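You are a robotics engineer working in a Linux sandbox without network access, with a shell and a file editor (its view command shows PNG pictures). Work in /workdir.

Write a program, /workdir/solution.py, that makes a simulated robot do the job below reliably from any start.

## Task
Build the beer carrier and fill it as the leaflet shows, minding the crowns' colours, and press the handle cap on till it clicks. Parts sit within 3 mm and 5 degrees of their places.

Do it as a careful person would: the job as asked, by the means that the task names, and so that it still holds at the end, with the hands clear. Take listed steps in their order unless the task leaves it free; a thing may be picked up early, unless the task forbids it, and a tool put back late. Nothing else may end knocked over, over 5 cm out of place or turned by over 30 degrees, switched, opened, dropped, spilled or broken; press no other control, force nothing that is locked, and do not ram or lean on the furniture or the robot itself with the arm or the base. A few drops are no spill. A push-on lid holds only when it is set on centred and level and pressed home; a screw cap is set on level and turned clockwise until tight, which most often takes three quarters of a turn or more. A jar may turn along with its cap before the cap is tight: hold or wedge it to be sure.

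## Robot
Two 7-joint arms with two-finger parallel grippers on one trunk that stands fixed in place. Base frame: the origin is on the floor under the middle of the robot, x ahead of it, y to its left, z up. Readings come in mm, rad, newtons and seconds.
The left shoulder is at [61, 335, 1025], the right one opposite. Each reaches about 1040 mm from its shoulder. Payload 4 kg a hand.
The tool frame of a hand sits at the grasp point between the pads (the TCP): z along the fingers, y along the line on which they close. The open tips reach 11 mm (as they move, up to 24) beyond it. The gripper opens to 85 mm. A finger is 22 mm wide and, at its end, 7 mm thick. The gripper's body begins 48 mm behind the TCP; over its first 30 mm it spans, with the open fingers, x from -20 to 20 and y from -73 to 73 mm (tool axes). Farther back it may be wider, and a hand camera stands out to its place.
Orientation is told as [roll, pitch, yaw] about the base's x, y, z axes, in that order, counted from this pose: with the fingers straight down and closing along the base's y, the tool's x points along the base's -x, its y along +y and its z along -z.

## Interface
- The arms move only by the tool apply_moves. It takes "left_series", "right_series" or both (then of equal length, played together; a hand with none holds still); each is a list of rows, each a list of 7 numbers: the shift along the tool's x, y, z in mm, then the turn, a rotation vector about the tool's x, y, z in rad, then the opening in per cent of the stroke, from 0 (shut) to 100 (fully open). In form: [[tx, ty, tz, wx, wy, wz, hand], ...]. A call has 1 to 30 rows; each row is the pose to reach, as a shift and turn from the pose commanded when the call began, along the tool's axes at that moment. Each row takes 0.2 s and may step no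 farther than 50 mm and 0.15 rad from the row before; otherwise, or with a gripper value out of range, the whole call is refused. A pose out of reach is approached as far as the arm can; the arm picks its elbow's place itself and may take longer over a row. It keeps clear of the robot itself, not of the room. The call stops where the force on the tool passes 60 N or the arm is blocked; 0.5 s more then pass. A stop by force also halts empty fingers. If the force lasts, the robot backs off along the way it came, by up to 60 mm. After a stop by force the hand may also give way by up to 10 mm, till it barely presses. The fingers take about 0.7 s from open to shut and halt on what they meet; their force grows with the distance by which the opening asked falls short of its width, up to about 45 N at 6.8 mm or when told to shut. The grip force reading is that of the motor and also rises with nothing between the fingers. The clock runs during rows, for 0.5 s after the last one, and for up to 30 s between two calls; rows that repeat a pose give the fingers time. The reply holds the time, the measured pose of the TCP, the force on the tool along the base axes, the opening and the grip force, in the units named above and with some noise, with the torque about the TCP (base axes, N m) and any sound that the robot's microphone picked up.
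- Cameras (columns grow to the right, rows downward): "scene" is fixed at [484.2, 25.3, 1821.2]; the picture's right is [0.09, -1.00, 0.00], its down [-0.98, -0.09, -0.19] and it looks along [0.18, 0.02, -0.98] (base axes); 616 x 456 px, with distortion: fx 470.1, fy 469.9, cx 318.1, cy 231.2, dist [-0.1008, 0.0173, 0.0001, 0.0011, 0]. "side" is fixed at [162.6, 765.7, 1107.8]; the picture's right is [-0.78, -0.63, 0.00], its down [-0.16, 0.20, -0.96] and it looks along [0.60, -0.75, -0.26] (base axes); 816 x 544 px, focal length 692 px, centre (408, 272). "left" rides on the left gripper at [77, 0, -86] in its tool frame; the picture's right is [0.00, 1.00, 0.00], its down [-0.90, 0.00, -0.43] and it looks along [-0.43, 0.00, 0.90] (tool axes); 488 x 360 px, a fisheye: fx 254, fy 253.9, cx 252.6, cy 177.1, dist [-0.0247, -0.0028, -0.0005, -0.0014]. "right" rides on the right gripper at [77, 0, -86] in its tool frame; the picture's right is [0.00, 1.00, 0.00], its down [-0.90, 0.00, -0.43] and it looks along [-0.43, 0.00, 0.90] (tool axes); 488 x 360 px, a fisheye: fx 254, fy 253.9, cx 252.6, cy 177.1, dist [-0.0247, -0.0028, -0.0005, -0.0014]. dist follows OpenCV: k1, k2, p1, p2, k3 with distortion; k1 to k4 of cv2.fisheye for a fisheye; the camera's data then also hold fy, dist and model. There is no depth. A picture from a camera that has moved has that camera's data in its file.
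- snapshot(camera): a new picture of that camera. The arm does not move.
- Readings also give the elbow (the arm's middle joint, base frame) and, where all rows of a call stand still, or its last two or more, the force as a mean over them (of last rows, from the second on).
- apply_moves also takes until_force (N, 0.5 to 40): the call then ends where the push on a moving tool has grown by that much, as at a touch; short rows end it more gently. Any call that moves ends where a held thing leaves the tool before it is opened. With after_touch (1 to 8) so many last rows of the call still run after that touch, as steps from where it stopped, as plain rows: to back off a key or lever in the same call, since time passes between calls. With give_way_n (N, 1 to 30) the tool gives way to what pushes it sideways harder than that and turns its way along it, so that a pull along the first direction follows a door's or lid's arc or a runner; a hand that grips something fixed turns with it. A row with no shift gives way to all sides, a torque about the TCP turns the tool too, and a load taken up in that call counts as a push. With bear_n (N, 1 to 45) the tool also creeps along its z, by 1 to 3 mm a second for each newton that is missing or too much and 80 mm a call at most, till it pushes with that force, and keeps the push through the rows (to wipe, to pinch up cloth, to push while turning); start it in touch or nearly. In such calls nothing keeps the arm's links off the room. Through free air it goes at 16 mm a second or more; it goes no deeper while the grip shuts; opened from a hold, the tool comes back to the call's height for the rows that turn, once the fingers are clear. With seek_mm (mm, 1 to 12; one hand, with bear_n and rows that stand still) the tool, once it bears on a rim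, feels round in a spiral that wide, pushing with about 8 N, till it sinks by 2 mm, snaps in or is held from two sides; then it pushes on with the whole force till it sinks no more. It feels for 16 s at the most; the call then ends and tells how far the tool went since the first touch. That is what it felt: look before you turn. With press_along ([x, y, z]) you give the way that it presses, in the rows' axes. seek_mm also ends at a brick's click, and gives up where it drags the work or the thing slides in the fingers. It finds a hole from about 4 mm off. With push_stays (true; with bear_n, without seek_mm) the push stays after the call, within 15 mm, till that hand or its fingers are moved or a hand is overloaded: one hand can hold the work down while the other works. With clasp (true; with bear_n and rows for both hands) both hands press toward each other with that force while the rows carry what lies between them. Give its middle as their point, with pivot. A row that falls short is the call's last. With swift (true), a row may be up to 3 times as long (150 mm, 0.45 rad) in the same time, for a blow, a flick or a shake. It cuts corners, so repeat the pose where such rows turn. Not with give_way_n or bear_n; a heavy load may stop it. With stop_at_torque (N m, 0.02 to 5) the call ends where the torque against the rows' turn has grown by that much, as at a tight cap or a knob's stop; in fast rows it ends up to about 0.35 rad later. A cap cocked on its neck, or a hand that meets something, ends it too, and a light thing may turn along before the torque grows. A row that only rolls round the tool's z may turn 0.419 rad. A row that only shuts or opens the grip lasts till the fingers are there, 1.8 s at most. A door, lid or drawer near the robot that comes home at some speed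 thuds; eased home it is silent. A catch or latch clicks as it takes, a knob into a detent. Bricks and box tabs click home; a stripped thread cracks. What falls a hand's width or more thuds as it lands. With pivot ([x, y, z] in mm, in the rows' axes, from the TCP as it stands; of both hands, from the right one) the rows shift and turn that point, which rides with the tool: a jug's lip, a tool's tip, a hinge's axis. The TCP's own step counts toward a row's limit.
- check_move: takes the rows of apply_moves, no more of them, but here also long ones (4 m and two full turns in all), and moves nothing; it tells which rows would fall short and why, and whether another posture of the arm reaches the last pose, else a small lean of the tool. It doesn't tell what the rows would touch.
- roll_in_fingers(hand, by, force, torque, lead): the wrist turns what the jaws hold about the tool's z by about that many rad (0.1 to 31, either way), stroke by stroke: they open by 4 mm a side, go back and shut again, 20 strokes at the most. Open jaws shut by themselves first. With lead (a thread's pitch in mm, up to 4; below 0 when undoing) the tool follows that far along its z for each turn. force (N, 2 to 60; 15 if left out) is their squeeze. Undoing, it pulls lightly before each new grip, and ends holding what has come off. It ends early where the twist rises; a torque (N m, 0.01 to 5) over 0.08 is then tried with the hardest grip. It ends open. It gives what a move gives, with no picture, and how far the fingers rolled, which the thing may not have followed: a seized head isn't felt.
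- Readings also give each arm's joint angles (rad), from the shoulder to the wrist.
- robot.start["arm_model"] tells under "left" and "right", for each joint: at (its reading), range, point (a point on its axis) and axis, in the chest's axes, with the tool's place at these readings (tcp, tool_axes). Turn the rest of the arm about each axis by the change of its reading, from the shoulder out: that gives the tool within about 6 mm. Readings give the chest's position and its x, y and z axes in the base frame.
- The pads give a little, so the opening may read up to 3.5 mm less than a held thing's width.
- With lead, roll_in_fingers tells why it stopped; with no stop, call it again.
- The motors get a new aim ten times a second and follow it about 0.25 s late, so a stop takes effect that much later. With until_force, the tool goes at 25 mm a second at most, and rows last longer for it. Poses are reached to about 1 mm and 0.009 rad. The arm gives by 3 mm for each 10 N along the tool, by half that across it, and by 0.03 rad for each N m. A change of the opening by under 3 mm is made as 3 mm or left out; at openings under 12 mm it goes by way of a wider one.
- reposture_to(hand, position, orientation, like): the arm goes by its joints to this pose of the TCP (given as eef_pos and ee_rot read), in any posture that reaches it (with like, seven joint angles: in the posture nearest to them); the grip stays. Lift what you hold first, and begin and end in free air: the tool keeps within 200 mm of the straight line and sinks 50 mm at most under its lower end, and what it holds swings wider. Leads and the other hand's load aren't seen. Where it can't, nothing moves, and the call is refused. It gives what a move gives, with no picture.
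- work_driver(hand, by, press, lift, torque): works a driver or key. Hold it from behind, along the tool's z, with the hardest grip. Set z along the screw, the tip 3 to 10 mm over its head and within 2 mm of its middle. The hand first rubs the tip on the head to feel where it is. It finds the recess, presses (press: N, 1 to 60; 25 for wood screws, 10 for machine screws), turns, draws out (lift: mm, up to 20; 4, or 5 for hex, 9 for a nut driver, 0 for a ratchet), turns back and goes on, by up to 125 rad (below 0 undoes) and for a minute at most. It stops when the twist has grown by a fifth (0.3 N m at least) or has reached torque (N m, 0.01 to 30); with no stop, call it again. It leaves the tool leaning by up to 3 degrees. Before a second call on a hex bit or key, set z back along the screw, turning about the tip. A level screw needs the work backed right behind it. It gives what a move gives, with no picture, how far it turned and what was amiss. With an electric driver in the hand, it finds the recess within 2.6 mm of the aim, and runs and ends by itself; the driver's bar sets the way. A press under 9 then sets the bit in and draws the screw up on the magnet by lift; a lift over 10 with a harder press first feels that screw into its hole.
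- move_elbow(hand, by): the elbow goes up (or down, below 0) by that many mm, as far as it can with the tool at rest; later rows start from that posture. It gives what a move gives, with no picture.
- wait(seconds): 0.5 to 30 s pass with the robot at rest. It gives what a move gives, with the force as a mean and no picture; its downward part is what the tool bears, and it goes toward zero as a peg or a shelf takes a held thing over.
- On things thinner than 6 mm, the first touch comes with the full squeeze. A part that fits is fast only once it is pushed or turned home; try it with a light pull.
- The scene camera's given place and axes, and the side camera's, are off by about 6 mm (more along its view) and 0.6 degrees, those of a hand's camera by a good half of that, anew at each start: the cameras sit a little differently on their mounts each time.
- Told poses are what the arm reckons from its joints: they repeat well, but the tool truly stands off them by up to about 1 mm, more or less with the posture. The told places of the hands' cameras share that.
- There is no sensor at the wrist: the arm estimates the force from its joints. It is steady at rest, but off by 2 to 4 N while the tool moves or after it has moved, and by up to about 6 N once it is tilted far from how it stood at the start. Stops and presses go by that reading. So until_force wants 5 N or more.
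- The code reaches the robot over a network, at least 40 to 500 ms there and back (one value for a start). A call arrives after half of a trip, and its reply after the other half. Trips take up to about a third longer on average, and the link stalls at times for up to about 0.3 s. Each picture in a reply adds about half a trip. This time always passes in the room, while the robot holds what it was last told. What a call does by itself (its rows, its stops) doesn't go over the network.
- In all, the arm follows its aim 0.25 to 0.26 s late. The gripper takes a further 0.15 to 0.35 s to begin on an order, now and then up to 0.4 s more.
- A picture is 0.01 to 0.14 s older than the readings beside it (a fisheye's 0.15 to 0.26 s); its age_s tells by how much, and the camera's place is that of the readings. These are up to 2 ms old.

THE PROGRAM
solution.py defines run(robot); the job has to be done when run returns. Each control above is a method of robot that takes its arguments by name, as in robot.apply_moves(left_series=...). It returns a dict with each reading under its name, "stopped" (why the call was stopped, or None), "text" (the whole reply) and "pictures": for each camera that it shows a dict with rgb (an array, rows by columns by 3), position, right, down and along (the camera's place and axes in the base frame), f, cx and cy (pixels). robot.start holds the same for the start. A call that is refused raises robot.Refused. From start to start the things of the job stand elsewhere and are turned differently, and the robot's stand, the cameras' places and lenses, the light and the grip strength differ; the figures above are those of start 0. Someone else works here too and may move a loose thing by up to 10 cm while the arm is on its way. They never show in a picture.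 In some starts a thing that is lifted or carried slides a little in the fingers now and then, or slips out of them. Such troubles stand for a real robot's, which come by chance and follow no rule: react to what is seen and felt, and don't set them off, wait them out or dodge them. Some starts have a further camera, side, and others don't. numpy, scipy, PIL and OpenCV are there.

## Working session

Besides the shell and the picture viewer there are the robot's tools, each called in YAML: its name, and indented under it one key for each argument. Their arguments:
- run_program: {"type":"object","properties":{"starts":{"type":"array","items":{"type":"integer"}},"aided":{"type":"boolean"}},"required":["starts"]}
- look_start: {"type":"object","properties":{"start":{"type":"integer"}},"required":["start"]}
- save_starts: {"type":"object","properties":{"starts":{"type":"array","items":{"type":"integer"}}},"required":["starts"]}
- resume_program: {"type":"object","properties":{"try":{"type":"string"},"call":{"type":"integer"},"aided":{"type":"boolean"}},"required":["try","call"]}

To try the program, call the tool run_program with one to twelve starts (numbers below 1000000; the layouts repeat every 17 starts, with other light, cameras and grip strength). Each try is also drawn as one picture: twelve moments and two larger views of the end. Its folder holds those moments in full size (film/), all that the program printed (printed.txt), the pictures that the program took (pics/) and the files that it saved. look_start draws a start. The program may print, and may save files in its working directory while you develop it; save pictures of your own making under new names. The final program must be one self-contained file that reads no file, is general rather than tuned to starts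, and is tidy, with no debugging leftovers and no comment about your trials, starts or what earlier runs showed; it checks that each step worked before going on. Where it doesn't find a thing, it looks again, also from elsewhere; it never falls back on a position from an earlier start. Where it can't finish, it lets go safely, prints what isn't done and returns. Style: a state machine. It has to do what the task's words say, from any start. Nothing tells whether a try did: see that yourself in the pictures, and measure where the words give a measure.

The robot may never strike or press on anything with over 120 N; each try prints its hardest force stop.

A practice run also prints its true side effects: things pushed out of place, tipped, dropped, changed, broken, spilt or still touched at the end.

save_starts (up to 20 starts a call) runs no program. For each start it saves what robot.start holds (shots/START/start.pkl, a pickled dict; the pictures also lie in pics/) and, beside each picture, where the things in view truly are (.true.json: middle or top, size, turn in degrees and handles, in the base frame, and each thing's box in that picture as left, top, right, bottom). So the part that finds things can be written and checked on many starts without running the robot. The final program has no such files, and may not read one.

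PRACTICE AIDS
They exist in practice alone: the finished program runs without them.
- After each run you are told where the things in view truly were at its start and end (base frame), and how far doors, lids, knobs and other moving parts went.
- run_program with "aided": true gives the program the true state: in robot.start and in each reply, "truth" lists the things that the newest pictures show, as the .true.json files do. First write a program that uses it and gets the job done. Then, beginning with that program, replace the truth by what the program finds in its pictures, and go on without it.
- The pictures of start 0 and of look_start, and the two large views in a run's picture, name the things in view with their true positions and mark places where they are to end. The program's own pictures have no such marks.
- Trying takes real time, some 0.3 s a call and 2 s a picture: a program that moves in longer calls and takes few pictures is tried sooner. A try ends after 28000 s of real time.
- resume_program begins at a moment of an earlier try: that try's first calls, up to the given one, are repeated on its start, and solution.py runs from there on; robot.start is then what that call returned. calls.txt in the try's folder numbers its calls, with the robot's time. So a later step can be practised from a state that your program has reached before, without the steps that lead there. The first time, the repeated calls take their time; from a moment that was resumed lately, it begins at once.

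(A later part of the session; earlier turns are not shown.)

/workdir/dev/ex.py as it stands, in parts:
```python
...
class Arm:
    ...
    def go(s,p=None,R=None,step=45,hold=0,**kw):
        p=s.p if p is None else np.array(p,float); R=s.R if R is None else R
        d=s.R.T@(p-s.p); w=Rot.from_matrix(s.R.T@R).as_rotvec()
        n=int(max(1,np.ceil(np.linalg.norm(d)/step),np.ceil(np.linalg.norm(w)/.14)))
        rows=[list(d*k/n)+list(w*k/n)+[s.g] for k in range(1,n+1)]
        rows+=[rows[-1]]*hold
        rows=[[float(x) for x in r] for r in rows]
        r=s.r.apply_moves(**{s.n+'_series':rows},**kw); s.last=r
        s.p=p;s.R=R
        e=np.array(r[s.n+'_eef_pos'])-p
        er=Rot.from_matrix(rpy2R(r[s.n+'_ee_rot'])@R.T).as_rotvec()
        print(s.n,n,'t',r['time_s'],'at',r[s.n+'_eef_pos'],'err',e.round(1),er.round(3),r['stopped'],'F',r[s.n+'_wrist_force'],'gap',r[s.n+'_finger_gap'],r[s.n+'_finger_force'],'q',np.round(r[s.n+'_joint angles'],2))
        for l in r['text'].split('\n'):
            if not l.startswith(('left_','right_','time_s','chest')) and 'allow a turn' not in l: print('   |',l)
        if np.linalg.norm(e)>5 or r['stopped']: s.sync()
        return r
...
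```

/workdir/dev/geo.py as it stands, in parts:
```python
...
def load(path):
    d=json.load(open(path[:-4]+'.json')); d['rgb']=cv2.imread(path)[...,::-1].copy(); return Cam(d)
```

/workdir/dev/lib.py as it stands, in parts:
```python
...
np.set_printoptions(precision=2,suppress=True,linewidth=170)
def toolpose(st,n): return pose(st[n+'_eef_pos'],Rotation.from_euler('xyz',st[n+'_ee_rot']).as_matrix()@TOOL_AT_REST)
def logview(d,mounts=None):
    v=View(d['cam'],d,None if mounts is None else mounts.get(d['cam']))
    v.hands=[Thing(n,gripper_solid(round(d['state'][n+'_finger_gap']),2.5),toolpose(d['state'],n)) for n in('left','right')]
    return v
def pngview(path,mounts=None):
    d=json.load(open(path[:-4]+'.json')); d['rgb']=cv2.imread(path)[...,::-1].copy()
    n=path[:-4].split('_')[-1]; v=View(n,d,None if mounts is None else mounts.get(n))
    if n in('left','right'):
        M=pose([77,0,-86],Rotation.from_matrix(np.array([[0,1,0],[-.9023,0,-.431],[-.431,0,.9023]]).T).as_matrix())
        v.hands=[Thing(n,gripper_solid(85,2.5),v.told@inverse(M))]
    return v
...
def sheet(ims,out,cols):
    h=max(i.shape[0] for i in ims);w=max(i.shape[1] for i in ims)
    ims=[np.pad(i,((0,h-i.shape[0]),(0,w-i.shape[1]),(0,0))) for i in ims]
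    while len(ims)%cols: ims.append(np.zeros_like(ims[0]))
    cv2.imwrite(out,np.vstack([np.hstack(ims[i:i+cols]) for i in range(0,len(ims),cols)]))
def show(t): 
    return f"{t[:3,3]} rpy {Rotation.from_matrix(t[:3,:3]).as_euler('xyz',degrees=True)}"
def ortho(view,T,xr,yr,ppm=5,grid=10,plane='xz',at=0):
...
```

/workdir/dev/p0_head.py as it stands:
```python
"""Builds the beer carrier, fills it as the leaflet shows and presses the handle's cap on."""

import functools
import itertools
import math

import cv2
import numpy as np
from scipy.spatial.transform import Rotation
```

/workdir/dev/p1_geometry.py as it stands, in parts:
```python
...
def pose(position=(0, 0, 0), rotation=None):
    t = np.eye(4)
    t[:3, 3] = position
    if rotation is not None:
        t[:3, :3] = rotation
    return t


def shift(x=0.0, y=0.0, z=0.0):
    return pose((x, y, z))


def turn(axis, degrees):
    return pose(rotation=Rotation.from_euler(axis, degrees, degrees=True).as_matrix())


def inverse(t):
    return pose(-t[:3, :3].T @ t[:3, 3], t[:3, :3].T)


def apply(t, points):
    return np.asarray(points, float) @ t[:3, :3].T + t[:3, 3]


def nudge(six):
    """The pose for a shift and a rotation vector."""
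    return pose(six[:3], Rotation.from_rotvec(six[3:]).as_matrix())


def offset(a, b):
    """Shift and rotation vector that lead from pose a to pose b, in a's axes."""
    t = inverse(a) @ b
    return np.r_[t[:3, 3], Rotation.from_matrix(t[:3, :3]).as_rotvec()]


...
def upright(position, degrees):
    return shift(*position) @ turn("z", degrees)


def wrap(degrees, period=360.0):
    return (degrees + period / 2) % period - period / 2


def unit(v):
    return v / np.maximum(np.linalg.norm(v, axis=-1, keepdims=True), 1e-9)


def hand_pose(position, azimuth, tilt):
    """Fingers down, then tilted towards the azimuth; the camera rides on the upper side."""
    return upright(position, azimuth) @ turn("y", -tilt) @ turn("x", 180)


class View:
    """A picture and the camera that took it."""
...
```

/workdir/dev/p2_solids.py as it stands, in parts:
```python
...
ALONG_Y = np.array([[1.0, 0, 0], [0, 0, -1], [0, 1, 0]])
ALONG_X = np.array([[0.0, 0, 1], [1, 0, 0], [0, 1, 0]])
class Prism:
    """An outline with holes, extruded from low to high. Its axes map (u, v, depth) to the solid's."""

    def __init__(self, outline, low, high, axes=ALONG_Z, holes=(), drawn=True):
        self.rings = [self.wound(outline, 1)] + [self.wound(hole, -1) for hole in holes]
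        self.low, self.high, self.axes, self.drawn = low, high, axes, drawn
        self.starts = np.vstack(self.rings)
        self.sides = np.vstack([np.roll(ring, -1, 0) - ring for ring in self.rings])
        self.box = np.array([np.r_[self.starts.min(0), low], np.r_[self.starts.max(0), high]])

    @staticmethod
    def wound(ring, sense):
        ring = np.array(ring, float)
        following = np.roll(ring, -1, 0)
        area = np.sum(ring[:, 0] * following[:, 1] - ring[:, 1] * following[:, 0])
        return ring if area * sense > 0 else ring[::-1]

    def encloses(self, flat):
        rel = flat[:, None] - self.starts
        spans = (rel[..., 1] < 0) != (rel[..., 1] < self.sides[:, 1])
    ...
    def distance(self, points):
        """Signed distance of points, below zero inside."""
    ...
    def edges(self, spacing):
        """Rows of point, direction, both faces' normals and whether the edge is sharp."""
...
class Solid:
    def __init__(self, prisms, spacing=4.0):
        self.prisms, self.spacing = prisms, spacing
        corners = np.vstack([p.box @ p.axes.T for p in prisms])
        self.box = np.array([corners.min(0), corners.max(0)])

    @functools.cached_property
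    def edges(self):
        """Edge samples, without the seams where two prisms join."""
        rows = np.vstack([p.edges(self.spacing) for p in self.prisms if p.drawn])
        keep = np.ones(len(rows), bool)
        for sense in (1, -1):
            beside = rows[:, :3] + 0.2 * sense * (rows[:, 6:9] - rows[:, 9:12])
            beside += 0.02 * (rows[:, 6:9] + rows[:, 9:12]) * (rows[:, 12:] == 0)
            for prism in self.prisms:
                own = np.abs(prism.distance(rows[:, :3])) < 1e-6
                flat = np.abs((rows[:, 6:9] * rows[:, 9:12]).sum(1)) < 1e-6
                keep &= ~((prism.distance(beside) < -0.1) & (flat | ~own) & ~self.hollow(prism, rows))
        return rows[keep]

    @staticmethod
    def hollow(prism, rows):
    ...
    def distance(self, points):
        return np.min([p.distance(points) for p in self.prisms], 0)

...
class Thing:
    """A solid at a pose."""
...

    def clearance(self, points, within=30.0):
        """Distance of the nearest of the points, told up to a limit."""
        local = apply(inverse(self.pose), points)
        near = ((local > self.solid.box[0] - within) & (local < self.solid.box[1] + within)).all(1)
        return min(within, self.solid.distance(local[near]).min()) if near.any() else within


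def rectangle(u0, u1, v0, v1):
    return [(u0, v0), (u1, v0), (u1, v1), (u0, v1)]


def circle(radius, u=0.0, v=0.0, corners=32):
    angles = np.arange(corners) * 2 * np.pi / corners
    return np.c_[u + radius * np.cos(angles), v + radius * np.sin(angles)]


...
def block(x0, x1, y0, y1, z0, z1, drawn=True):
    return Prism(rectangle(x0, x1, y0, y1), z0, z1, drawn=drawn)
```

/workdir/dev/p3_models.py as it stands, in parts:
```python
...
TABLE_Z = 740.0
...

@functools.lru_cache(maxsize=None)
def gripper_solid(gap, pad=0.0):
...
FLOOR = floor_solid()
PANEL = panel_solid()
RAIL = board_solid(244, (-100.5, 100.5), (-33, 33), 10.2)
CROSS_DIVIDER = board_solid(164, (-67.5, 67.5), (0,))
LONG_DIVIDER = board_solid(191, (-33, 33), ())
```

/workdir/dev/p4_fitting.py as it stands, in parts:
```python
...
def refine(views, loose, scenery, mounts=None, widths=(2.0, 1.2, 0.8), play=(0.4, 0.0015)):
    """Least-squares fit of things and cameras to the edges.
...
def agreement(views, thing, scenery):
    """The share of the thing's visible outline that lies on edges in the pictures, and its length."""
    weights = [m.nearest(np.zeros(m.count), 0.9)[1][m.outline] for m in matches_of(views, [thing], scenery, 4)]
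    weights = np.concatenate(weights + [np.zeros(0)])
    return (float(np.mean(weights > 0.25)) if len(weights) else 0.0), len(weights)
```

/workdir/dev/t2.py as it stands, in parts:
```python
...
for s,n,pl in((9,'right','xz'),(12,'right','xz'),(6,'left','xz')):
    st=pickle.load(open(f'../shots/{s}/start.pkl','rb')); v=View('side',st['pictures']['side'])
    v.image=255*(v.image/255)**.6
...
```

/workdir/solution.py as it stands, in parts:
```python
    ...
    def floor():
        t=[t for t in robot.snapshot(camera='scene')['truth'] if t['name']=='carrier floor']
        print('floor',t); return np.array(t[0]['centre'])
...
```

View /workdir/v/a.png

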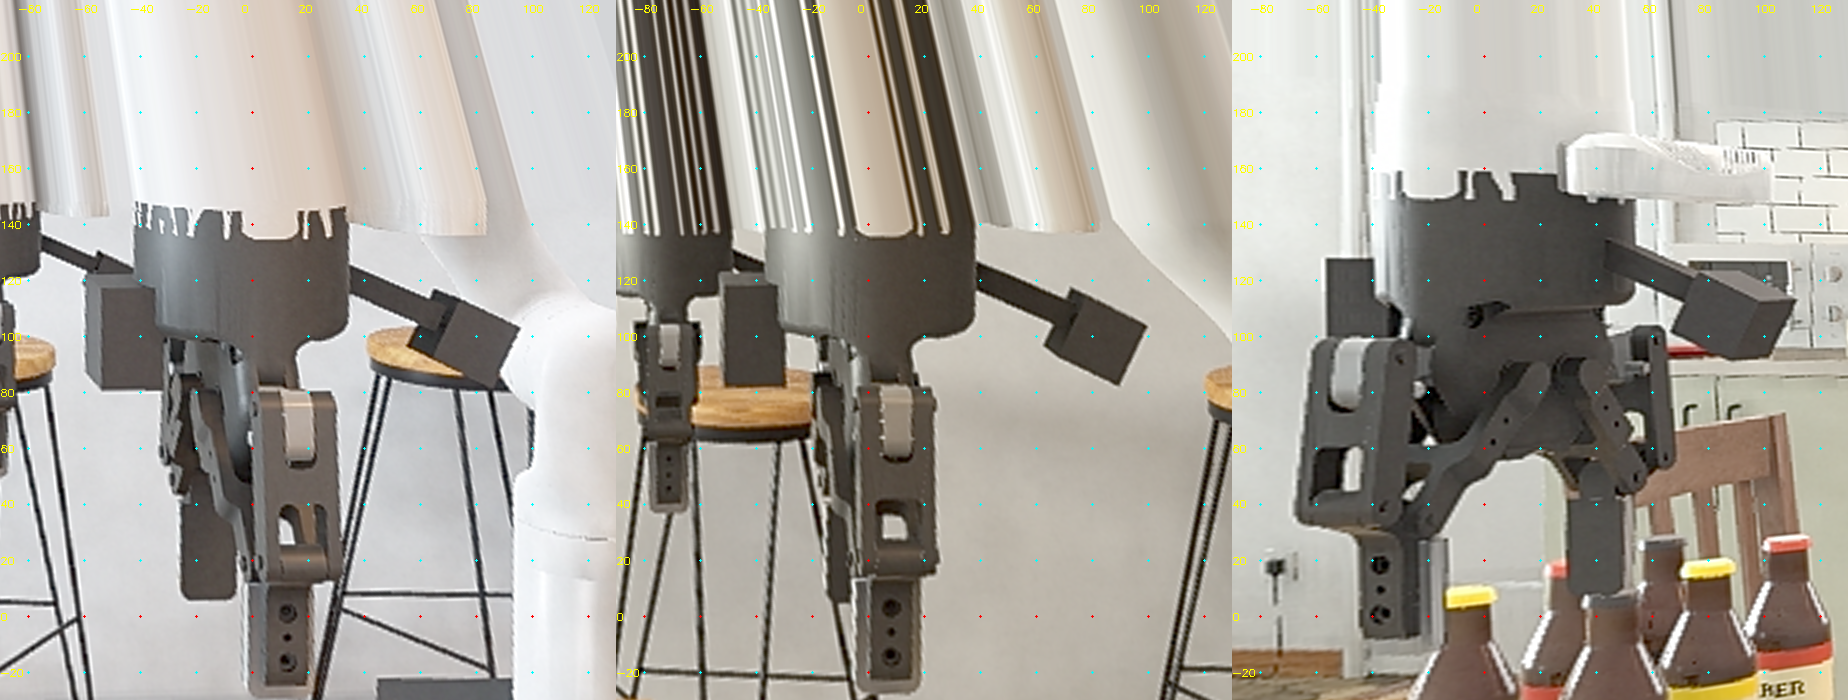

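```bash
cd /workdir/dev; cat > t3.py <<'EOF'
from lib import *
log=pickle.load(open('../runs/004_start0/log.pkl','rb'))
mounts={'left':np.eye(4),'right':np.eye(4)}
for i in range(20): print(i,[ (t['centre'],t['yaw']) for t in log[i]['truth'] if t['name']=='carrier floor'],end=' ')
views=[logview(log[i]) for i in range(6,20)]
f=Thing('floor',FLOOR,upright((670,-3,740),-83))
refine(views,{f:(f.pose.copy(),[20,20,.3,.001,.001,.2])},[f],mounts,widths=(5,3,2,1.2,.8))
print(show(f.pose))
for n in mounts: print(n,offset(np.eye(4),mounts[n])*[1,1,1,57.3,57.3,57.3])
for v in views: print(v.name,agreement([v],f,[f]),offset(v.told@mounts[v.name],v.pose)*[1,1,1,57.3,57.3,57.3])
pickle.dump(mounts,open('mounts0.pkl','wb'))
P='../runs/002_start0/pics/'
ims=[ortho(pngview(P+'030_left.png',mounts),upright((705,336,740),2.7),(-170,170),(-160,160),2.7,20,'xy',9),
 ortho(pngview(P+'055_right.png',mounts),upright((690,-272,740),-3.7),(-170,170),(-160,160),2.7,20,'xy',9)]
sheet(ims,'../v/a.png',2)
EOF
python3 t3.py
```

```text
0 [([673.0, 41.0, 752.0], -99.0)] 1 [([673.0, 41.0, 752.0], -99.0)] 2 [([673.0, 41.0, 752.0], -99.0)] 3 [([673.0, 41.0, 752.0], -99.0)] 4 [([673.0, 41.0, 752.0], -99.0)] 5 [([667.0, 6.0, 752.0], -85.0)] 6 [([670.0, -3.0, 752.0], -83.0)] 7 [([670.0, -3.0, 752.0], -83.0)] 8 [([670.0, -3.0, 752.0], -83.0)] 9 [([670.0, -3.0, 752.0], -83.0)] 10 [([670.0, -3.0, 752.0], -83.0)] 11 [([670.0, -3.0, 752.0], -83.0)] 12 [([670.0, -3.0, 752.0], -83.0)] 13 [([670.0, -3.0, 752.0], -83.0)] 14 [([670.0, -3.0, 752.0], -83.0)] 15 [([670.0, -3.0, 752.0], -83.0)] 16 [([670.0, -3.0, 752.0], -83.0)] 17 [([670.0, -3.0, 752.0], -83.0)] 18 [([670.0, -3.0, 752.0], -83.0)] 19 [([670.0, -3.0, 752.0], -83.0)] [670.8   -3.64 739.62] rpy [ -0.11   0.02 -82.98]
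left [ 1.85  0.27 -0.22 -0.05  0.26  0.1 ]
right [ 1.01 -2.97  5.43 -0.3   0.02 -0.13]
left (0.9452554744525548, 274) [-0.38 -0.62  0.04  0.1  -0.13 -0.07]
left (0.9390681003584229, 279) [ 0.66 -0.   -0.36  0.07  0.06  0.02]
left (0.7683397683397684, 259) [-0.02  0.48  0.03 -0.07  0.1   0.01]
left (0.8271186440677966, 295) [-0.23  0.15  0.29 -0.1  -0.02  0.05]
right (0.9773584905660377, 265) [ 0.42  0.01 -0.13  0.02  0.02  0.03]
right (0.8957528957528957, 259) [-0.07  0.45  0.15 -0.03  0.09  0.02]
right (0.9307692307692308, 260) [ 0.07  0.05  0.04 -0.07  0.02  0.02]
right (0.9122137404580153, 262) [-0.07  0.27 -0.11  0.04  0.02 -0.06]
right (0.851145038167939, 262) [-0.39 -0.67 -0.1  -0.06 -0.01 -0.08]
right (0.80078125, 256) [-0.01 -0.11 -0.03  0.08 -0.04  0.01]
right (0.9354838709677419, 279) [ 0.15  0.15  0.63 -0.06  0.03 -0.02]
right (0.872852233676976, 291) [ 0.33 -0.02 -0.45  0.09  0.01 -0.02]
right (0.6877076411960132, 301) [-0.08 -0.04  0.19 -0.02 -0.08  0.  ]
right (0.8013245033112583, 302) [-0.33 -0.16 -0.09 -0.01 -0.06  0.08]
```

View /workdir/v/a.png

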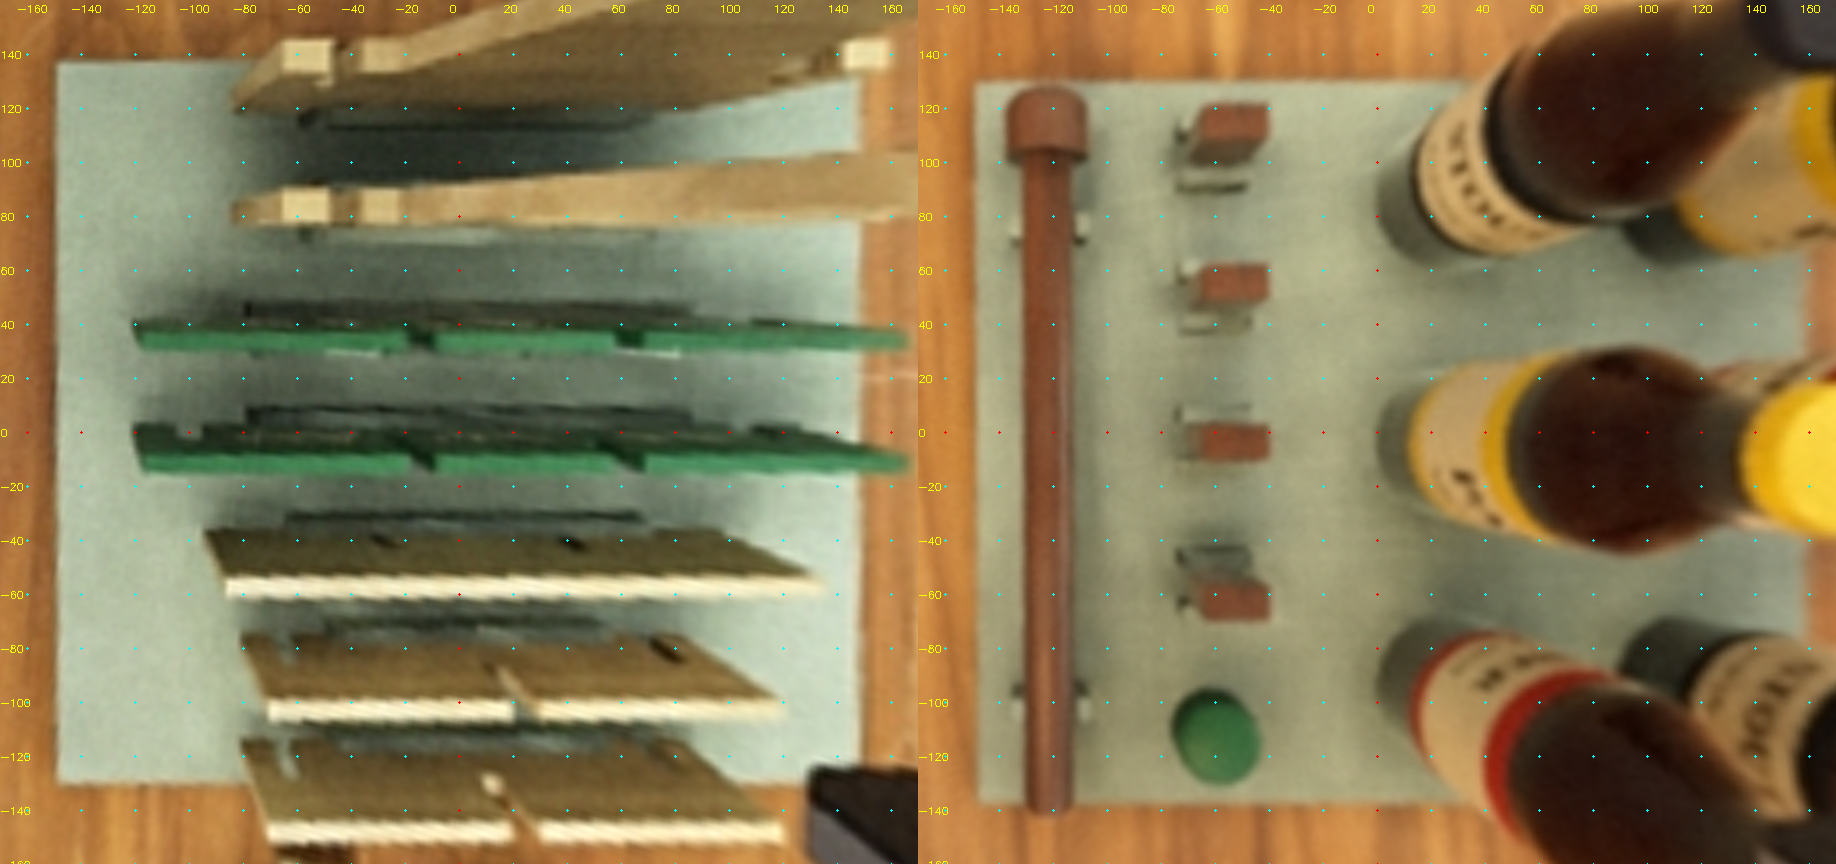

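```bash
cd /workdir/dev && cat > p5_arms.py <<'EOF'
# ----------------------------------------------------------------------------
# Arms: kinematics, clearance and moves
# ----------------------------------------------------------------------------

class Trouble(Exception):
    """A step did not work as it should; it may be tried again."""


class Slipped(Trouble):
    """The thing in the hand has left it."""


def euler_rotation(axis, angles):
    return Rotation.from_euler(axis, np.reshape(angles, (-1, 1))).as_matrix()


class Kinematics:
    """The seven-joint arm; every method takes many postures or poses at once."""

    def __init__(self, start, hand):
        model, chest = start["arm_model"][hand], np.array(start["chest position"])
        self.home, self.limits = np.array(model["at"]), np.array(model["range"])
        self.points, self.axes = np.array(model["point"]) + chest, unit(np.array(model["axis"]))
        self.tool = pose(np.array(model["tcp"]) + chest,
                         Rotation.from_matrix(np.array(model["tool_axes"]).T).as_matrix())
        self.cross = np.cross(self.axes[:, None], np.eye(3)).transpose(0, 2, 1)
        tool, points, axes = (a[0] for a in self.forward(np.zeros((1, 7))))
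        self.senses = np.sign(axes[:, 1] + axes[:, 2])
        self.shoulder, self.stretched = points[1], tool[:3, :3]
        self.upper, self.fore, self.hand = np.diff([points[1, 2], points[3, 2], points[5, 2], tool[2, 3]])

    def forward(self, postures):
        """Tool poses, and a point on each joint's axis with that axis."""
        count = len(postures)
        rotation, origin = np.tile(np.eye(3), (count, 1, 1)), np.zeros((count, 3))
        points, axes = np.empty((count, 7, 3)), np.empty((count, 7, 3))
        for i in range(7):
            points[:, i], axes[:, i] = rotation @ self.points[i] + origin, rotation @ self.axes[i]
            angle = (postures[:, i] - self.home[i])[:, None, None]
            k = self.cross[i]
            rotation = rotation @ (np.eye(3) + np.sin(angle) * k + (1 - np.cos(angle)) * (k @ k))
            origin = points[:, i] - rotation @ self.points[i]
        tools = np.tile(np.eye(4), (count, 1, 1))
        tools[:, :3, :3], tools[:, :3, 3] = rotation @ self.tool[:3, :3], rotation @ self.tool[:3, 3] + origin
        return tools, points, axes

    def reach(self, postures, goal, rounds=3):
        """Move the joints as little as it takes to the goal, as the arm itself does; also tells success."""
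        for done in range(rounds + 1):
            tools, points, axes = self.forward(postures)
            turns = Rotation.from_matrix(goal[:3, :3] @ tools[:, :3, :3].transpose(0, 2, 1)).as_rotvec()
            miss = np.c_[(goal[:3, 3] - tools[:, :3, 3]) / 300, turns]
            if done < rounds:
                slopes = np.concatenate([np.cross(axes, tools[:, None, :3, 3] - points) / 300, axes], 2)
                gram = slopes.transpose(0, 2, 1) @ slopes + 2e-4 * np.eye(6)
                postures = postures + (slopes @ np.linalg.solve(gram, miss[..., None]))[..., 0]
        inside = ((postures > self.limits[:, 0] + 0.06) & (postures < self.limits[:, 1] - 0.06)).all(1)
        return postures, inside & (np.linalg.norm(miss, axis=1) < 0.004)

    def postures(self, goal):
        """Postures for a tool pose with the elbow on the upper side, the easiest first, and their strain."""
        wrist = goal[:3, 3] - self.hand * goal[:3, 2]
        span = np.linalg.norm(wrist - self.shoulder)
        if not 200 < span < self.upper + self.fore - 5:
            return np.zeros((0, 7)), np.zeros(0)
        way = (wrist - self.shoulder) / span
        along = (span ** 2 + self.upper ** 2 - self.fore ** 2) / (2 * span)
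        above = unit(UP - way[2] * way)
        swivel = np.radians([0, 15, -15, 30, -30, 45, -45, 65, -65])
        upper = along * way + math.sqrt(self.upper ** 2 - along ** 2) * (
            np.cos(swivel)[:, None] * above + np.sin(swivel)[:, None] * np.cross(way, above))
        q = np.zeros((len(swivel), 7))
        ahead = np.where(upper @ (way * [1, 1, 0]) < 0, -1, 1)
        q[:, 0] = np.arctan2(ahead * upper[:, 1], ahead * upper[:, 0])
        q[:, 1] = ahead * np.arccos(upper[:, 2] / self.upper)
        frame = euler_rotation("z", q[:, 0]) @ euler_rotation("y", q[:, 1])
        fore = np.einsum("nij,ni->nj", frame, (span * way - upper) / self.fore)
        q[:, 2], q[:, 3] = np.arctan2(fore[:, 1], fore[:, 0]), np.arccos(np.clip(fore[:, 2], -1, 1))
        frame = frame @ euler_rotation("z", q[:, 2]) @ euler_rotation("y", q[:, 3])
        rest = frame.transpose(0, 2, 1) @ goal[:3, :3] @ self.stretched.T
        q[:, 4] = np.arctan2(rest[:, 1, 2], rest[:, 0, 2])
        q[:, 5] = np.arccos(np.clip(rest[:, 2, 2], -1, 1))
        q[:, 6] = np.arctan2(rest[:, 2, 1], -rest[:, 2, 0])
        q = np.vstack([q, q * [1, 1, 1, 1, 1, -1, 1] + [0, 0, 0, 0, np.pi, 0, np.pi]])
        q, reached = self.reach(wrap(q * self.senses, 2 * np.pi), goal)
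        room = np.minimum(q - self.limits[:, 0], self.limits[:, 1] - q)
        strain = (np.tile(swivel, 2) ** 2 + 0.08 * q[:, 4] ** 2 + 0.3 * q[:, 2] ** 2
                  + 8 * (np.maximum(0.45 - room, 0) ** 2).sum(1) + 10 * np.maximum(0.4 - np.abs(q[:, 5]), 0) ** 2)
        order = [i for i in np.argsort(strain) if reached[i]]
        return q[order], strain[order]


def between(a, b, share):
    return a @ nudge(offset(a, b) * share)


def stations(a, b, step=25.0, turn_step=0.12):
    """Poses along the straight way from a to b, without a."""
    way = offset(a, b)
    count = max(1, math.ceil(np.linalg.norm(way[:3]) / step), math.ceil(np.linalg.norm(way[3:]) / turn_step))
    return [a @ nudge(way * (i + 1) / count) for i in range(count)]


def crowding(things, balls):
    """The least gap between things and balls (rows of centre and radius), told up to 30 mm."""
    return min([thing.clearance(balls) for thing in things] + [30.0])


class Arm:
    """One arm of the rig with its hand, and what that holds."""

    def __init__(self, rig, name):
        self.rig, self.name = rig, name
        self.kinematics = Kinematics(rig.reading, name)
        self.opening = min(100.0, self.gap / 0.85)
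        self.held, self.hold = None, None

    @property
    def tool(self):
        axes = Rotation.from_euler("xyz", self.rig.reading[self.name + "_ee_rot"]).as_matrix() @ TOOL_AT_REST
        return pose(self.rig.reading[self.name + "_eef_pos"], axes)

    @property
    def posture(self):
        return np.array(self.rig.reading[self.name + "_joint angles"], float)

    @property
    def gap(self):
        return self.rig.reading[self.name + "_finger_gap"]

    @property
    def force(self):
        return np.array(self.rig.reading[self.name + "_wrist_force"], float)

    @property
    def other(self):
        return self.rig.left if self is self.rig.right else self.rig.right

    def outline(self):
        return Thing(self.name, gripper_solid(round(self.gap), 2.5), self.tool)

    # -- clearance --

    def balls(self, postures, gap=None, tools=None):
        """Balls that cover the hand and the arm in each posture."""
        reckoned, joints, _ = self.kinematics.forward(postures)
        tools = reckoned if tools is None else np.asarray(tools)
        hand = gripper_balls(round(self.gap if gap is None else gap))
        centres = [hand[:, :3] @ tools[:, :3, :3].transpose(0, 2, 1) + tools[:, None, :3, 3]]
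        radii = [hand[:, 3]]
        for a, b, count in ((5, 3, 9), (3, 1, 9)):
            shares = np.linspace(0, 1, count)[:, None]
            centres.append(joints[:, a, None] * (1 - shares) + joints[:, b, None] * shares)
            radii.append(np.r_[72.0, np.full(count - 1, 58.0)])
        centres = np.concatenate(centres, 1)
        return np.concatenate([centres, np.tile(np.concatenate(radii), (len(centres), 1))[..., None]], 2)

    def clearance(self, postures, gap=None, tools=None, spare=(), load=True):
        """The least gap that the arm and its load leave in these postures, leaving out the spared things."""
        balls = self.balls(postures, gap, tools).reshape(-1, 4)
        if self.held is not None and load:
            tools = self.kinematics.forward(postures)[0] if tools is None else np.asarray(tools)
            skin = apply(self.hold, self.held.solid.skin)
            skin = (skin @ tools[:, :3, :3].transpose(0, 2, 1) + tools[:, None, :3, 3]).reshape(-1, 3)
            balls = np.vstack([balls, np.c_[skin, np.zeros(len(skin))]])
        things = [t for t in self.rig.things if t is not self.held and t not in spare]
        least = crowding(things, balls)
        theirs = self.other.balls(self.other.posture[None])[0]
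        theirs = np.vstack([theirs[theirs[:, 3] > 12], np.c_[apply(self.other.tool, FINGER_HULL[:, :3]), FINGER_HULL[:, 3]]])
        near = ((balls[:, :3] > theirs[:, :3].min(0) - 160) & (balls[:, :3] < theirs[:, :3].max(0) + 160)).all(1)
        if near.any():
            apart = cdist(balls[near, :3], theirs[:, :3]) - balls[near, 3:] - theirs[:, 3]
            least = min(least, apart.min() - 10)
        return least

    def follow(self, posture, poses):
        """The postures along straight moves through the poses, and the tool at each; None if it can't."""
        tools = [poses[0]] + [t for a, b in zip(poses, poses[1:]) for t in stations(a, b, 12.0)]
        path = [posture[None]]
        for tool in tools[1:]:
            following, reached = self.kinematics.reach(path[-1], tool, 2)
            if not reached[0] or np.abs(following - path[-1]).max() > 0.3:
                return None
            path.append(following)
        return np.vstack(path), tools

    def options(self, ways, gap=None, spare=(), margin=2.0):
        """Yield index and first posture of each way (a cost and poses to pass) that is clear, best first."""
        ranked = []
        for index, (cost, poses) in enumerate(ways):
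            for posture, strain in zip(*self.kinematics.postures(poses[0])):
                ranked.append((cost + strain + 0.1 * np.abs(posture - self.posture).max(), index, posture))
        ranked.sort(key=lambda entry: entry[0])
        blocked = set()
        hand = gripper_balls(round(self.gap if gap is None else gap))
        things = [t for t in self.rig.things if t is not self.held and t not in spare]
        for _, index, posture in ranked:
            poses = ways[index][1]
            if index not in blocked and crowding(
                    things, np.vstack([np.c_[apply(t, hand[:, :3]), hand[:, 3]] for t in poses])) < margin:
                blocked.add(index)
            path = None if index in blocked else self.follow(posture, poses)
            if path and self.clearance(path[0], gap, path[1], spare, load=False) >= margin:
                yield index, posture

    def route(self, goal, margin=12.0):
        """Postures that lead to the goal posture by moves of the joints, or None."""
        nodes = [self.posture, goal]
        ends = self.kinematics.forward(np.array(nodes))[0]
        levels = [min(margin, self.clearance(q[None]) - 1.5) for q in nodes]
        vias = [(i, shift(x, 0, z) @ ends[i]) for i in (0, 1)
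                for x, z in ((0, 50), (0, 110), (-60, 60), (-60, 170), (-140, 120), (-160, 260))]
        vias += [(None, shift(x, 0, z) @ between(ends[0], ends[1], 0.5))
                 for x, z in ((0, 0), (0, 60), (-60, 130), (-140, 60), (-150, 220))]
        for end, via in vias:
            postures, strain = self.kinematics.postures(via)
            if len(postures):
                like = (nodes[0] + nodes[1]) / 2 if end is None else nodes[end]
                nodes.append(postures[(np.abs(postures - like).sum(1) + 0.3 * strain).argmin()])
        nodes = np.array(nodes)
        tools = self.kinematics.forward(nodes)[0]
        lengths = cdist(nodes, nodes) + cdist(tools[:, :3, 3], tools[:, :3, 3]) / 300 + 0.4
        checked = set()
        while True:
            total, before = dijkstra(lengths, indices=0, return_predecessors=True)
            if not np.isfinite(total[1]):
                return None
            chain = [1]
            while chain[0] != 0:
                chain.insert(0, before[chain[0]])
            for a, b in zip(chain, chain[1:]):
                low, high = (levels[i] if i < 2 else margin for i in (a, b))
                if (a, b) not in checked and not self.passable(nodes[a], nodes[b], low, high, margin):
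                    lengths[a, b] = np.inf
                    break
                checked.add((a, b))
            else:
                return nodes[chain[1:]]

    def passable(self, a, b, first, last, margin):
        """Whether the joints may go straight from a to b; near the ends smaller gaps will do."""
        coarse = self.kinematics.forward(a + np.linspace(0, 1, 9)[:, None] * (b - a))[0]
        places = coarse[:, :3, 3]
        straight = places[0] + np.linspace(0, 1, 9)[:, None] * (places[-1] - places[0])
        if np.linalg.norm(places - straight, axis=1).max() > 150 or places[:, 2].min() < straight[:, 2].min() - 35:
            return False
        if self.held is not None:
            ups = (coarse @ self.hold)[:, :3, :3].transpose(0, 2, 1) @ UP
            swing = np.arccos(np.clip(ups @ ups[[0, -1]].T, -1, 1))
            if swing.sum(1).max() > swing[0, 1] + 0.45:
                return False
        length = np.linalg.norm(np.diff(places, axis=0), axis=1).sum() + 120 * np.abs(b - a).max()
        shares = np.linspace(0, 1, int(length / 14) + 3)
        path = a + shares[:, None] * (b - a)
        zones = np.where(shares * length < 45, 0, np.where((1 - shares) * length < 45, 2, 1))
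        return all(self.clearance(path[zones == zone]) >= least
                   for zone, least in ((1, margin), (0, min(first, last)), (2, last)) if (zones == zone).any())

    # -- moves --

    def travel(self, ways, gap=None, spare=(), margin=2.0):
        """Go to the beginning of the best of the ways that is clear; returns its poses."""
        for tried, (index, posture) in enumerate(self.options(ways, gap, spare, margin)):
            chain = self.route(posture)
            if chain is not None:
                goals = list(self.kinematics.forward(chain)[0][:-1]) + [ways[index][1][0]]
                for like, goal in zip(chain, goals):
                    angles = Rotation.from_matrix(goal[:3, :3] @ TOOL_AT_REST).as_euler("xyz")
                    self.rig.call("reposture_to", hand=self.name, position=goal[:3, 3].tolist(),
                                  orientation=angles.tolist(), like=like.tolist())
                    self.check_hold()
                    if np.linalg.norm(self.tool[:3, 3] - goal[:3, 3]) > 8:
                        raise Trouble(f"the {self.name} arm was stopped on its way")
                return ways[index][1]
            if tried >= 10:
                break
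        raise Trouble(f"the {self.name} arm finds no clear way")

    def line(self, goal, step=25.0, **guard):
        """Move straight to the pose, by step mm a row; returns why the move was stopped, if it was."""
        while True:
            start = self.tool
            ahead = stations(start, goal, step)
            rows = [offset(start, t).tolist() + [self.opening] for t in ahead[:30]]
            stopped = self.rig.call("apply_moves", **{self.name + "_series": rows}, **guard)["stopped"]
            self.check_hold()
            if stopped or len(ahead) <= 30:
                return stopped

    def settle(self, goal, within=0.25):
        """Correct the pose in free air till it reads as asked."""
        for _ in range(3):
            self.rig.call("wait", seconds=0.5)
            miss = offset(self.tool, goal)
            if np.linalg.norm(miss[:3]) < within and np.linalg.norm(miss[3:]) < 0.012 * within:
                break
            self.line(goal)

    def open_to(self, gap):
        self.opening = min(100.0, gap / 0.85)
        if gap > self.gap + 2:
            self.held = None
        self.rig.call("apply_moves", **{self.name + "_series": [[0.0] * 6 + [self.opening]] * 2})

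    def check_hold(self):
        if self.held is not None:
            self.held.pose = self.tool @ self.hold
            if self.gap < self.width - 3.0:
                thing, self.held = self.held, None
                raise Slipped(f"the {thing.name} slipped out of the {self.name} hand")

    def take_hold(self, thing):
        self.held, self.hold, self.width = thing, inverse(self.tool) @ thing.pose, self.gap


class Rig:
    """The robot, its newest readings and the things that are known to be round it."""

    def __init__(self, robot):
        self.robot, self.reading = robot, robot.start
        self.left, self.right = Arm(self, "left"), Arm(self, "right")
        self.mounts = {"left": np.eye(4), "right": np.eye(4)}
        self.things = []
        self.moved = True

    def call(self, control, **arguments):
        try:
            self.reading = getattr(self.robot, control)(**arguments)
        except self.robot.Refused as refusal:
            raise Trouble(f"{control} was refused: {refusal}") from refusal
        self.moved = control != "wait"
        return self.reading

    def view(self, camera):
        if self.moved:
            self.call("wait", seconds=0.5)
        picture = self.robot.snapshot(camera=camera)["pictures"][camera]
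        view = View(camera, picture, self.mounts.get(camera))
        view.hands = [self.left.outline(), self.right.outline()]
        return view
EOF
python3 - <<'EOF'
import re
s=open('p0_head.py').read()
s=s.replace("from scipy.spatial.transform","from scipy.sparse.csgraph import dijkstra\nfrom scipy.spatial.distance import cdist\nfrom scipy.spatial.transform")
open('p0_head.py','w').write(s)
s=open('p2_solids.py').read()
a=s.index("    def clearance(self, points"); b=s.index("def rectangle")
s=s[:a]+'''    def clearance(self, balls, within=30.0):
        """The least gap to any of the balls (rows of centre and radius), told up to a limit."""
        local = apply(inverse(self.pose), balls[:, :3])
        box = self.solid.box
        rough = np.linalg.norm(np.maximum(np.maximum(box[0] - local, local - box[1]), 0), axis=1) - balls[:, 3]
        near = rough < within
        return min(within, (self.solid.distance(local[near]) - balls[near, 3]).min()) if near.any() else within


'''+s[b:]
s=s.replace('''    @staticmethod
    def hollow(''','''    @functools.cached_property
    def skin(self):
        """A few points that stand for the solid where it is carried."""
        points = np.vstack([p.edges(10.0)[:, :3] for p in self.prisms])
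        return points[np.unique(np.floor(points / 9), axis=0, return_index=True)[1]]

    @staticmethod
    def hollow(''')
open('p2_solids.py','w').write(s)
s=open('p3_models.py').read()
a=s.index("@functools.lru_cache"); b=s.index("FLOOR = ")
s=s[:a]+'''def linkage(gap):
    """How far the fingertips have come forward at an opening, and where the outer knuckle is (y, z)."""
    across = 37 - (85.4 - gap) / 2
    ahead = math.sqrt(57.5 ** 2 - across ** 2) - 44
    swing = math.atan2(44 + ahead, across) - math.atan2(44, 37) - 0.117
    return ahead, np.array([30.6 + 31.7 * math.cos(swing), -83.5 + 31.7 * math.sin(swing)])


@functools.lru_cache(maxsize=None)
def gripper_solid(gap, pad):
    """What the hand hides from a camera, in tool axes, at an opening and grown by pad."""
    (z, knuckle), y = linkage(gap), gap / 2
    tip = rectangle(y - pad, y + 7.5 + pad, z - 27, z + 11 + pad)
    link = [(y - pad, z - 26 + pad), (y + 14 + pad, z - 23 + pad), (y + 31 + pad, z - 36 + pad),
            (knuckle[0] + 8 + pad, knuckle[1]), (knuckle[0], -92), (4, -92), (6 - pad, -72), (y - pad, z - 37)]
    prisms = [block(-20 - pad, 20 + pad, -38, 38, -100, -63 + pad), block(-60, -30, -25, 25, -128, -78),
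              Prism(circle(40, corners=12), -150, -98), Prism(circle(48, corners=12), -350, -150)]
    for side in (1, -1):
        prisms.append(Prism([(side * u, v) for u, v in tip], -11 - pad, 11 + pad, ALONG_X))
        prisms.append(Prism([(side * u, v) for u, v in link], -19.5 - pad, 19.5 + pad, ALONG_X))
    return Solid(prisms)


@functools.lru_cache(maxsize=None)
def gripper_balls(gap):
    """Balls (centre and radius, tool axes) that cover the hand and the wrist at an opening."""
    (z, knuckle), y = linkage(gap), gap / 2
    finger = [(x, y + 3.7, z + 7.3 - 7.5 * i, 3.9) for x in (-7.5, 0, 7.5) for i in range(5)]
    finger += [(x, y + u, z - v, 6) for x in (-8, 0, 8) for u, v in ((7, 31), (16, 35), (25, 40))]
    for share in (0.25, 0.5, 0.75, 1.0):
        u, v = np.array([y + 25, z - 40]) * (1 - share) + knuckle * share
        finger += [(x, u, v, 7.5) for x in (-12, 0, 12)]
    finger += [(x, y + 7 + (6 - y) * share, z - 33 - (44 + z) * share, 7) for x in (-13, 13) for share in (0.15, 0.4, 0.65)]
    half = finger + [(0, 22, -83, 21), (0, 42, -85, 16), (-46, 11, -92, 16), (-46, 11, -114, 16),
                     (64, 26, -154, 25)]
    middle = [(0, 0, -82, 21), (0, 0, -130, 42), (80, 0, -99, 22), (52, 0, -116, 12), (60, 0, -154, 26)]
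    middle += [(0, 0, -165 - 30 * i, 48) for i in range(5)]
    return np.array(half + [(x, -u, v, r) for x, u, v, r in half] + middle, float)


FINGER_HULL = np.array([(0, y, z, 26) for y in (-48, -16, 16, 48) for z in (-50, -25, 0)], float)
'''+s[b:]
s+='''
PEG = Solid([block(-11, 11, -6, 6, 24, 47), block(-6, 6, -6, 6, 0, 24)])
BOTTLE = Solid([Prism(circle(27.5), 0, 105), Prism(circle(20), 105, 130, drawn=False), Prism(circle(12), 130, 163), Prism(circle(14), 163, 170)])
HANDLE = Solid([Prism(circle(14), -20, 0, ALONG_X), Prism(circle(8), 0, 230, ALONG_X)])
CAP = Solid([Prism(circle(14), 0, 22)])
RACK = Solid([block(-149, 149, -134, 134, 0, 9)])
MAT = Solid([block(-153.5, 153.5, -134, 134, 0, 9)])
TABLE = Solid([block(490, 1280, -590, 650, 690, TABLE_Z), block(-200, 1000, -1200, -590, 0, 930)])
LEAFLET = Solid([Prism([(0, 0), (160, 0), (135, 268)], -210, 210, ALONG_Y)])
'''
open('p3_models.py','w').write(s)
EOF
cat > fake.py <<'EOF'
"""Kinematic stand-in for the robot, to check plans without the simulator."""
from lib import *
class Fake:
    class Refused(Exception): pass
    def __init__(s,n):
        s.start=pickle.load(open(f'/workdir/shots/{n}/start.pkl','rb')); s.st=dict(s.start)
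        s.start['truth']=json.load(open(f'/workdir/shots/{n}/pics/000_scene.true.json'))['things']
        s.K={h:Kinematics(s.start,h) for h in('left','right')}; s.calls=0
    def put(s,h,q):
        T=s.K[h].forward(q[None])[0][0]; s.st=dict(s.st); s.calls+=1
        s.st[h+'_joint angles']=q.tolist(); s.st[h+'_eef_pos']=T[:3,3].tolist()
        s.st[h+'_ee_rot']=Rotation.from_matrix(T[:3,:3]@TOOL_AT_REST).as_euler('xyz').tolist(); return s.st
    def reposture_to(s,hand,position,orientation,like):
        T=pose(position,Rotation.from_euler('xyz',orientation).as_matrix()@TOOL_AT_REST)
        return s.put(hand,s.K[hand].reach(np.array([like]),T)[0][0])
    def apply_moves(s,left_series=None,right_series=None,**k):
        for h,rows in(('left',left_series),('right',right_series)):
            if rows:
                T=toolpose(s.st,h); q=np.array([s.st[h+'_joint angles']])
                for r in rows:
                    q,ok=s.K[h].reach(q,T@nudge(np.array(r[:6])),5)
                    if not ok[0]: print('FAKE: row not reached',h,q)
                s.put(h,q[0]); s.st[h+'_finger_gap']=max(rows[-1][6]*.85,6)
        return s.st
    def wait(s,seconds): return s.st
    def snapshot(s,camera):
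        return {'pictures':{camera:s.start['pictures'][camera]},'truth':s.start['truth']}
EOF
cat > ex2.py <<'EOF'
from lib import *
import time
CAM=pose([77,0,-86],Rotation.from_matrix(np.array([[0,1,0],[-.9023,0,-.431],[-.431,0,.9023]]).T).as_matrix())
def looking(target,dist,az,tilt,under=False):
    T=hand_pose((0,0,0),az,tilt)
    if under: T=T@turn('z',180)
    C=T@CAM
    return shift(*(np.array(target)-C[:3,2]*dist-C[:3,3]))@T
class Spy:
    def __init__(s,robot,quiet=False): s.r=robot; s.start=robot.start; s.Refused=robot.Refused; s.log=[]; s.last=robot.start; s.tag=''; s.quiet=quiet
    def __getattr__(s,n):
        def f(**k):
            t=time.time(); r=getattr(s.r,n)(**k)
            if n=='snapshot':
                c=k['camera']; d=dict(r['pictures'][c]); d.update(cam=c,tag=s.tag,truth=r.get('truth'),state={a:b for a,b in s.last.items() if a not in('pictures','text','arm_model')}); s.log.append(d)
                print('  snap',len(s.log)-1,c,s.tag)
            else:
                s.last=r
                h=k.get('hand') or ('left' if 'left_series' in k else 'right')
                if n!='wait' and not s.quiet:
                    ex=f"dq {np.abs(np.array(r[h+'_joint angles'])-k['like']).max():.2f} e {np.array(r[h+'_eef_pos'])-k['position']}" if n=='reposture_to' else f"rows {len(k.get(h+'_series',[]))}"
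                    print(n[:5],h,r['time_s'],np.array(r[h+'_eef_pos']),'F',r[h+'_wrist_force'],'gap',round(r[h+'_finger_gap'],1),ex,r['stopped'] or '',f'{time.time()-t:.1f}s')
                    for l in r['text'].split('\n'):
                        if not l.startswith(('left_','right_','time_s','chest')) and 'allow a turn' not in l: print('   |',l)
            return r
        return f
    def save(s): pickle.dump(s.log,open('log.pkl','wb'))
def world0(rig):
    W={}
    def add(n,s,p,a): W[n]=Thing(n,s,upright(p,a)); rig.things.append(W[n])
    add('table',TABLE,(0,0,0),0); add('leaf',LEAFLET,(950,20,740),-2)
    add('floor',FLOOR,(673,41,740),-99); add('rack',RACK,(705,340,740),2.7); add('mat',MAT,(694,-276,740),-3.7)
    for n,s,p in(('p2',PANEL,(700,459)),('p1',PANEL,(702,417)),('r2',RAIL,(703,375)),('r1',RAIL,(705,336)),('long',LONG_DIVIDER,(707,297)),('c2',CROSS_DIVIDER,(709,258)),('c1',CROSS_DIVIDER,(710,219))): add(n,s,p+(749,),2.7)
    for i,p in enumerate(((633,-166),(630,-218),(627,-270),(623,-322))): add(f'peg{i}',PEG,p+(749,),-3.7)
    for i,p in enumerate(((720,-187),(714,-277),(708,-366),(808,-193),(802,-283),(796,-372))): add(f'b{i}',BOTTLE,p+(749,),0)
    add('cap',CAP,(620,-375,749),0); add('handle',HANDLE,(572,-168,771),-93.7)
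    return W
def explore(robot):
    spy=Spy(robot); rig=Rig(spy); W=world0(rig); L,R=rig.left,rig.right
    def look(A,tag,*a,**k):
        spy.tag=tag
        try: A.travel([(0,[looking(*a,**k)])],margin=8); rig.view(A.name)
        except Trouble as e: print('SKIP',tag,a,e); return
        for t in spy.log[-1]['truth']:
            if t['name']=='carrier floor': W['floor'].pose=upright(t['centre'][:2]+[740],t['yaw'])
    def park(A): A.travel([(0,[hand_pose((450,330 if A is L else -330,1080),0,20)])])
    park(L);park(R)
    for A,s in((L,1),(R,-1)):
        for az,tilt,d,u in((0,25,260,0),(-50,45,230,0),(60,20,250,0),(0,10,230,1),(-70,10,230,1),(0,60,200,0)):
            look(A,'cal',W['floor'].pose[:3,3]+[0,0,20],d,s*az,tilt,u)
        park(A)
    def lift(A,th,grasp,gap,height):
        A.open_to(gap); A.travel([(0,[shift(z=height)@grasp,grasp])],spare=[th]); A.line(grasp); A.open_to(0); A.take_hold(th); A.line(shift(z=height)@grasp,15)
    def back(A,grasp,gap,height):
        A.travel([(0,[shift(z=height)@grasp])]); A.settle(shift(z=height)@grasp); A.line(grasp,8,until_force=8); A.open_to(gap); A.line(shift(z=height)@grasp)
    for n in('c1','long','r1'):
        th=W[n]; g=th.pose@hand_pose((0,0,56),0,15); lift(L,th,g,22,90)
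        L.travel([(0,[hand_pose((560,120,1020),0,15)])])
        for dx in(-60,60): look(R,n,[560+dx,120,995],150,90,105)
        park(R); back(L,g,22,90)
    L.open_to(85); look(L,'ptop',[702,417,950],190,60,60); look(L,'ptop',[702,417,920],220,45,70); park(L)
    th=W['peg0']; g=th.pose@hand_pose((0,0,53),0,0); lift(R,th,g,30,70); spy.tag='own';rig.view('right')
    R.travel([(0,[hand_pose((540,0,980),0,0)])]); look(L,'peg',[540,0,955],135,-90,112); look(L,'peg',[540,0,955],135,-50,112);park(L)
    R.travel([(0,[hand_pose((540,0,980),-90,0)])]); look(L,'peg',[540,0,955],135,-90,112); park(L)
    back(R,g,30,70)
    th=W['cap']; g=th.pose@hand_pose((0,0,30),0,0); lift(R,th,g,45,70); spy.tag='own';rig.view('right')
    R.travel([(0,[hand_pose((540,-30,980),90,90)])]); spy.tag='own';rig.view('right')
    L.open_to(85);look(L,'cap',[540,-10,980],170,-70,60); look(L,'cap',[540,-10,980],190,-90,90); look(L,'cap',[540,-10,980],170,0,30); park(L)
    back(R,g,45,70); R.open_to(85)
    for t in([570,-170,775],[555,-270,775],[570,-380,770]): look(R,'mat',t,170,0,30); look(R,'mat',t,170,0,70)
    look(R,'mat',[715,-230,850],240,0,100); look(R,'mat',[740,-270,850],300,0,45)
    spy.save()
if __name__=='__main__':
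    from fake import Fake
    t=time.time(); explore(Fake(0)); print(time.time()-t)
EOF
python3 ex2.py > /tmp/o.txt; grep -c . /tmp/o.txt; grep -e SKIP -e FAKE /tmp/o.txt; tail -12 /tmp/o.txt
```

```text
78
SKIP cal (array([673.,  41., 760.]), 250, -60, 20, 0) the right arm finds no clear way
SKIP c1 ([500, 120, 995], 150, 90, 105) the right arm finds no clear way
SKIP c1 ([620, 120, 995], 150, 90, 105) the right arm finds no clear way
SKIP long ([500, 120, 995], 150, 90, 105) the right arm finds no clear way
SKIP long ([620, 120, 995], 150, 90, 105) the right arm finds no clear way
SKIP r1 ([500, 120, 995], 150, 90, 105) the right arm finds no clear way
SKIP r1 ([620, 120, 995], 150, 90, 105) the right arm finds no clear way
repos left 0.0 [705. 336. 895.] F [0.0, 0.0, 0.0] gap 6 dq 0.00 e [0. 0. 0.]  0.0s
apply left 0.0 [705. 336. 805.] F [0.0, 0.0, 0.0] gap 6 rows 12  0.0s
apply left 0.0 [705. 336. 805.] F [0.0, 0.0, 0.0] gap 22.0 rows 2  0.0s
apply left 0.0 [705. 336. 895.] F [0.0, 0.0, 0.0] gap 22.0 rows 4  0.0s
apply left 0.0 [705. 336. 895.] F [0.0, 0.0, 0.0] gap 85.0 rows 2  0.0s
repos left 0.0 [ 526.22  355.04 1116.96] F [0.0, 0.0, 0.0] gap 85.0 dq 0.00 e [-0.  0.  0.]  0.0s
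repos left 0.0 [666.22 355.04 996.96] F [0.0, 0.0, 0.0] gap 85.0 dq 0.00 e [-0.  0.  0.]  0.0s
  snap 11 left ptop
repos left 0.0 [631.55 346.55 975.23] F [0.0, 0.0, 0.0] gap 85.0 dq 0.00 e [ 0.  0. -0.]  0.0s
  snap 12 left ptop
repos left 0.0 [ 450.  330. 1080.] F [0.0, 0.0, 0.0] gap 85.0 dq 0.00 e [ 0. -0.  0.]  0.0s
apply right 0.0 [ 450. -330. 1080.] F [0.0, 0.0, 0.0] gap 30.0 rows 2  0.0sTraceback (most recent call last):
  File "/workdir/dev/ex2.py", line 75, in <module>
    t=time.time(); explore(Fake(0)); print(time.time()-t)
                   ~~~~~~~^^^^^^^^^
  File "/workdir/dev/ex2.py", line 62, in explore
    th=W['peg0']; g=th.pose@hand_pose((0,0,53),0,0); lift(R,th,g,30,70); spy.tag='own';rig.view('right')
                                                     ~~~~^^^^^^^^^^^^^^
  File "/workdir/dev/ex2.py", line 53, in lift
    A.open_to(gap); A.travel([(0,[shift(z=height)@grasp,grasp])],spare=[th]); A.line(grasp); A.open_to(0); A.take_hold(th); A.line(shift(z=height)@grasp,15)
                    ~~~~~~~~^^^^^^^^^^^^^^^^^^^^^^^^^^^^^^^^^^^^^^^^^^^^^^^^
  File "/workdir/dev/p5_arms.py", line 277, in travel
    raise Trouble(f"the {self.name} arm finds no clear way")
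lib.Trouble: the right arm finds no clear way
```

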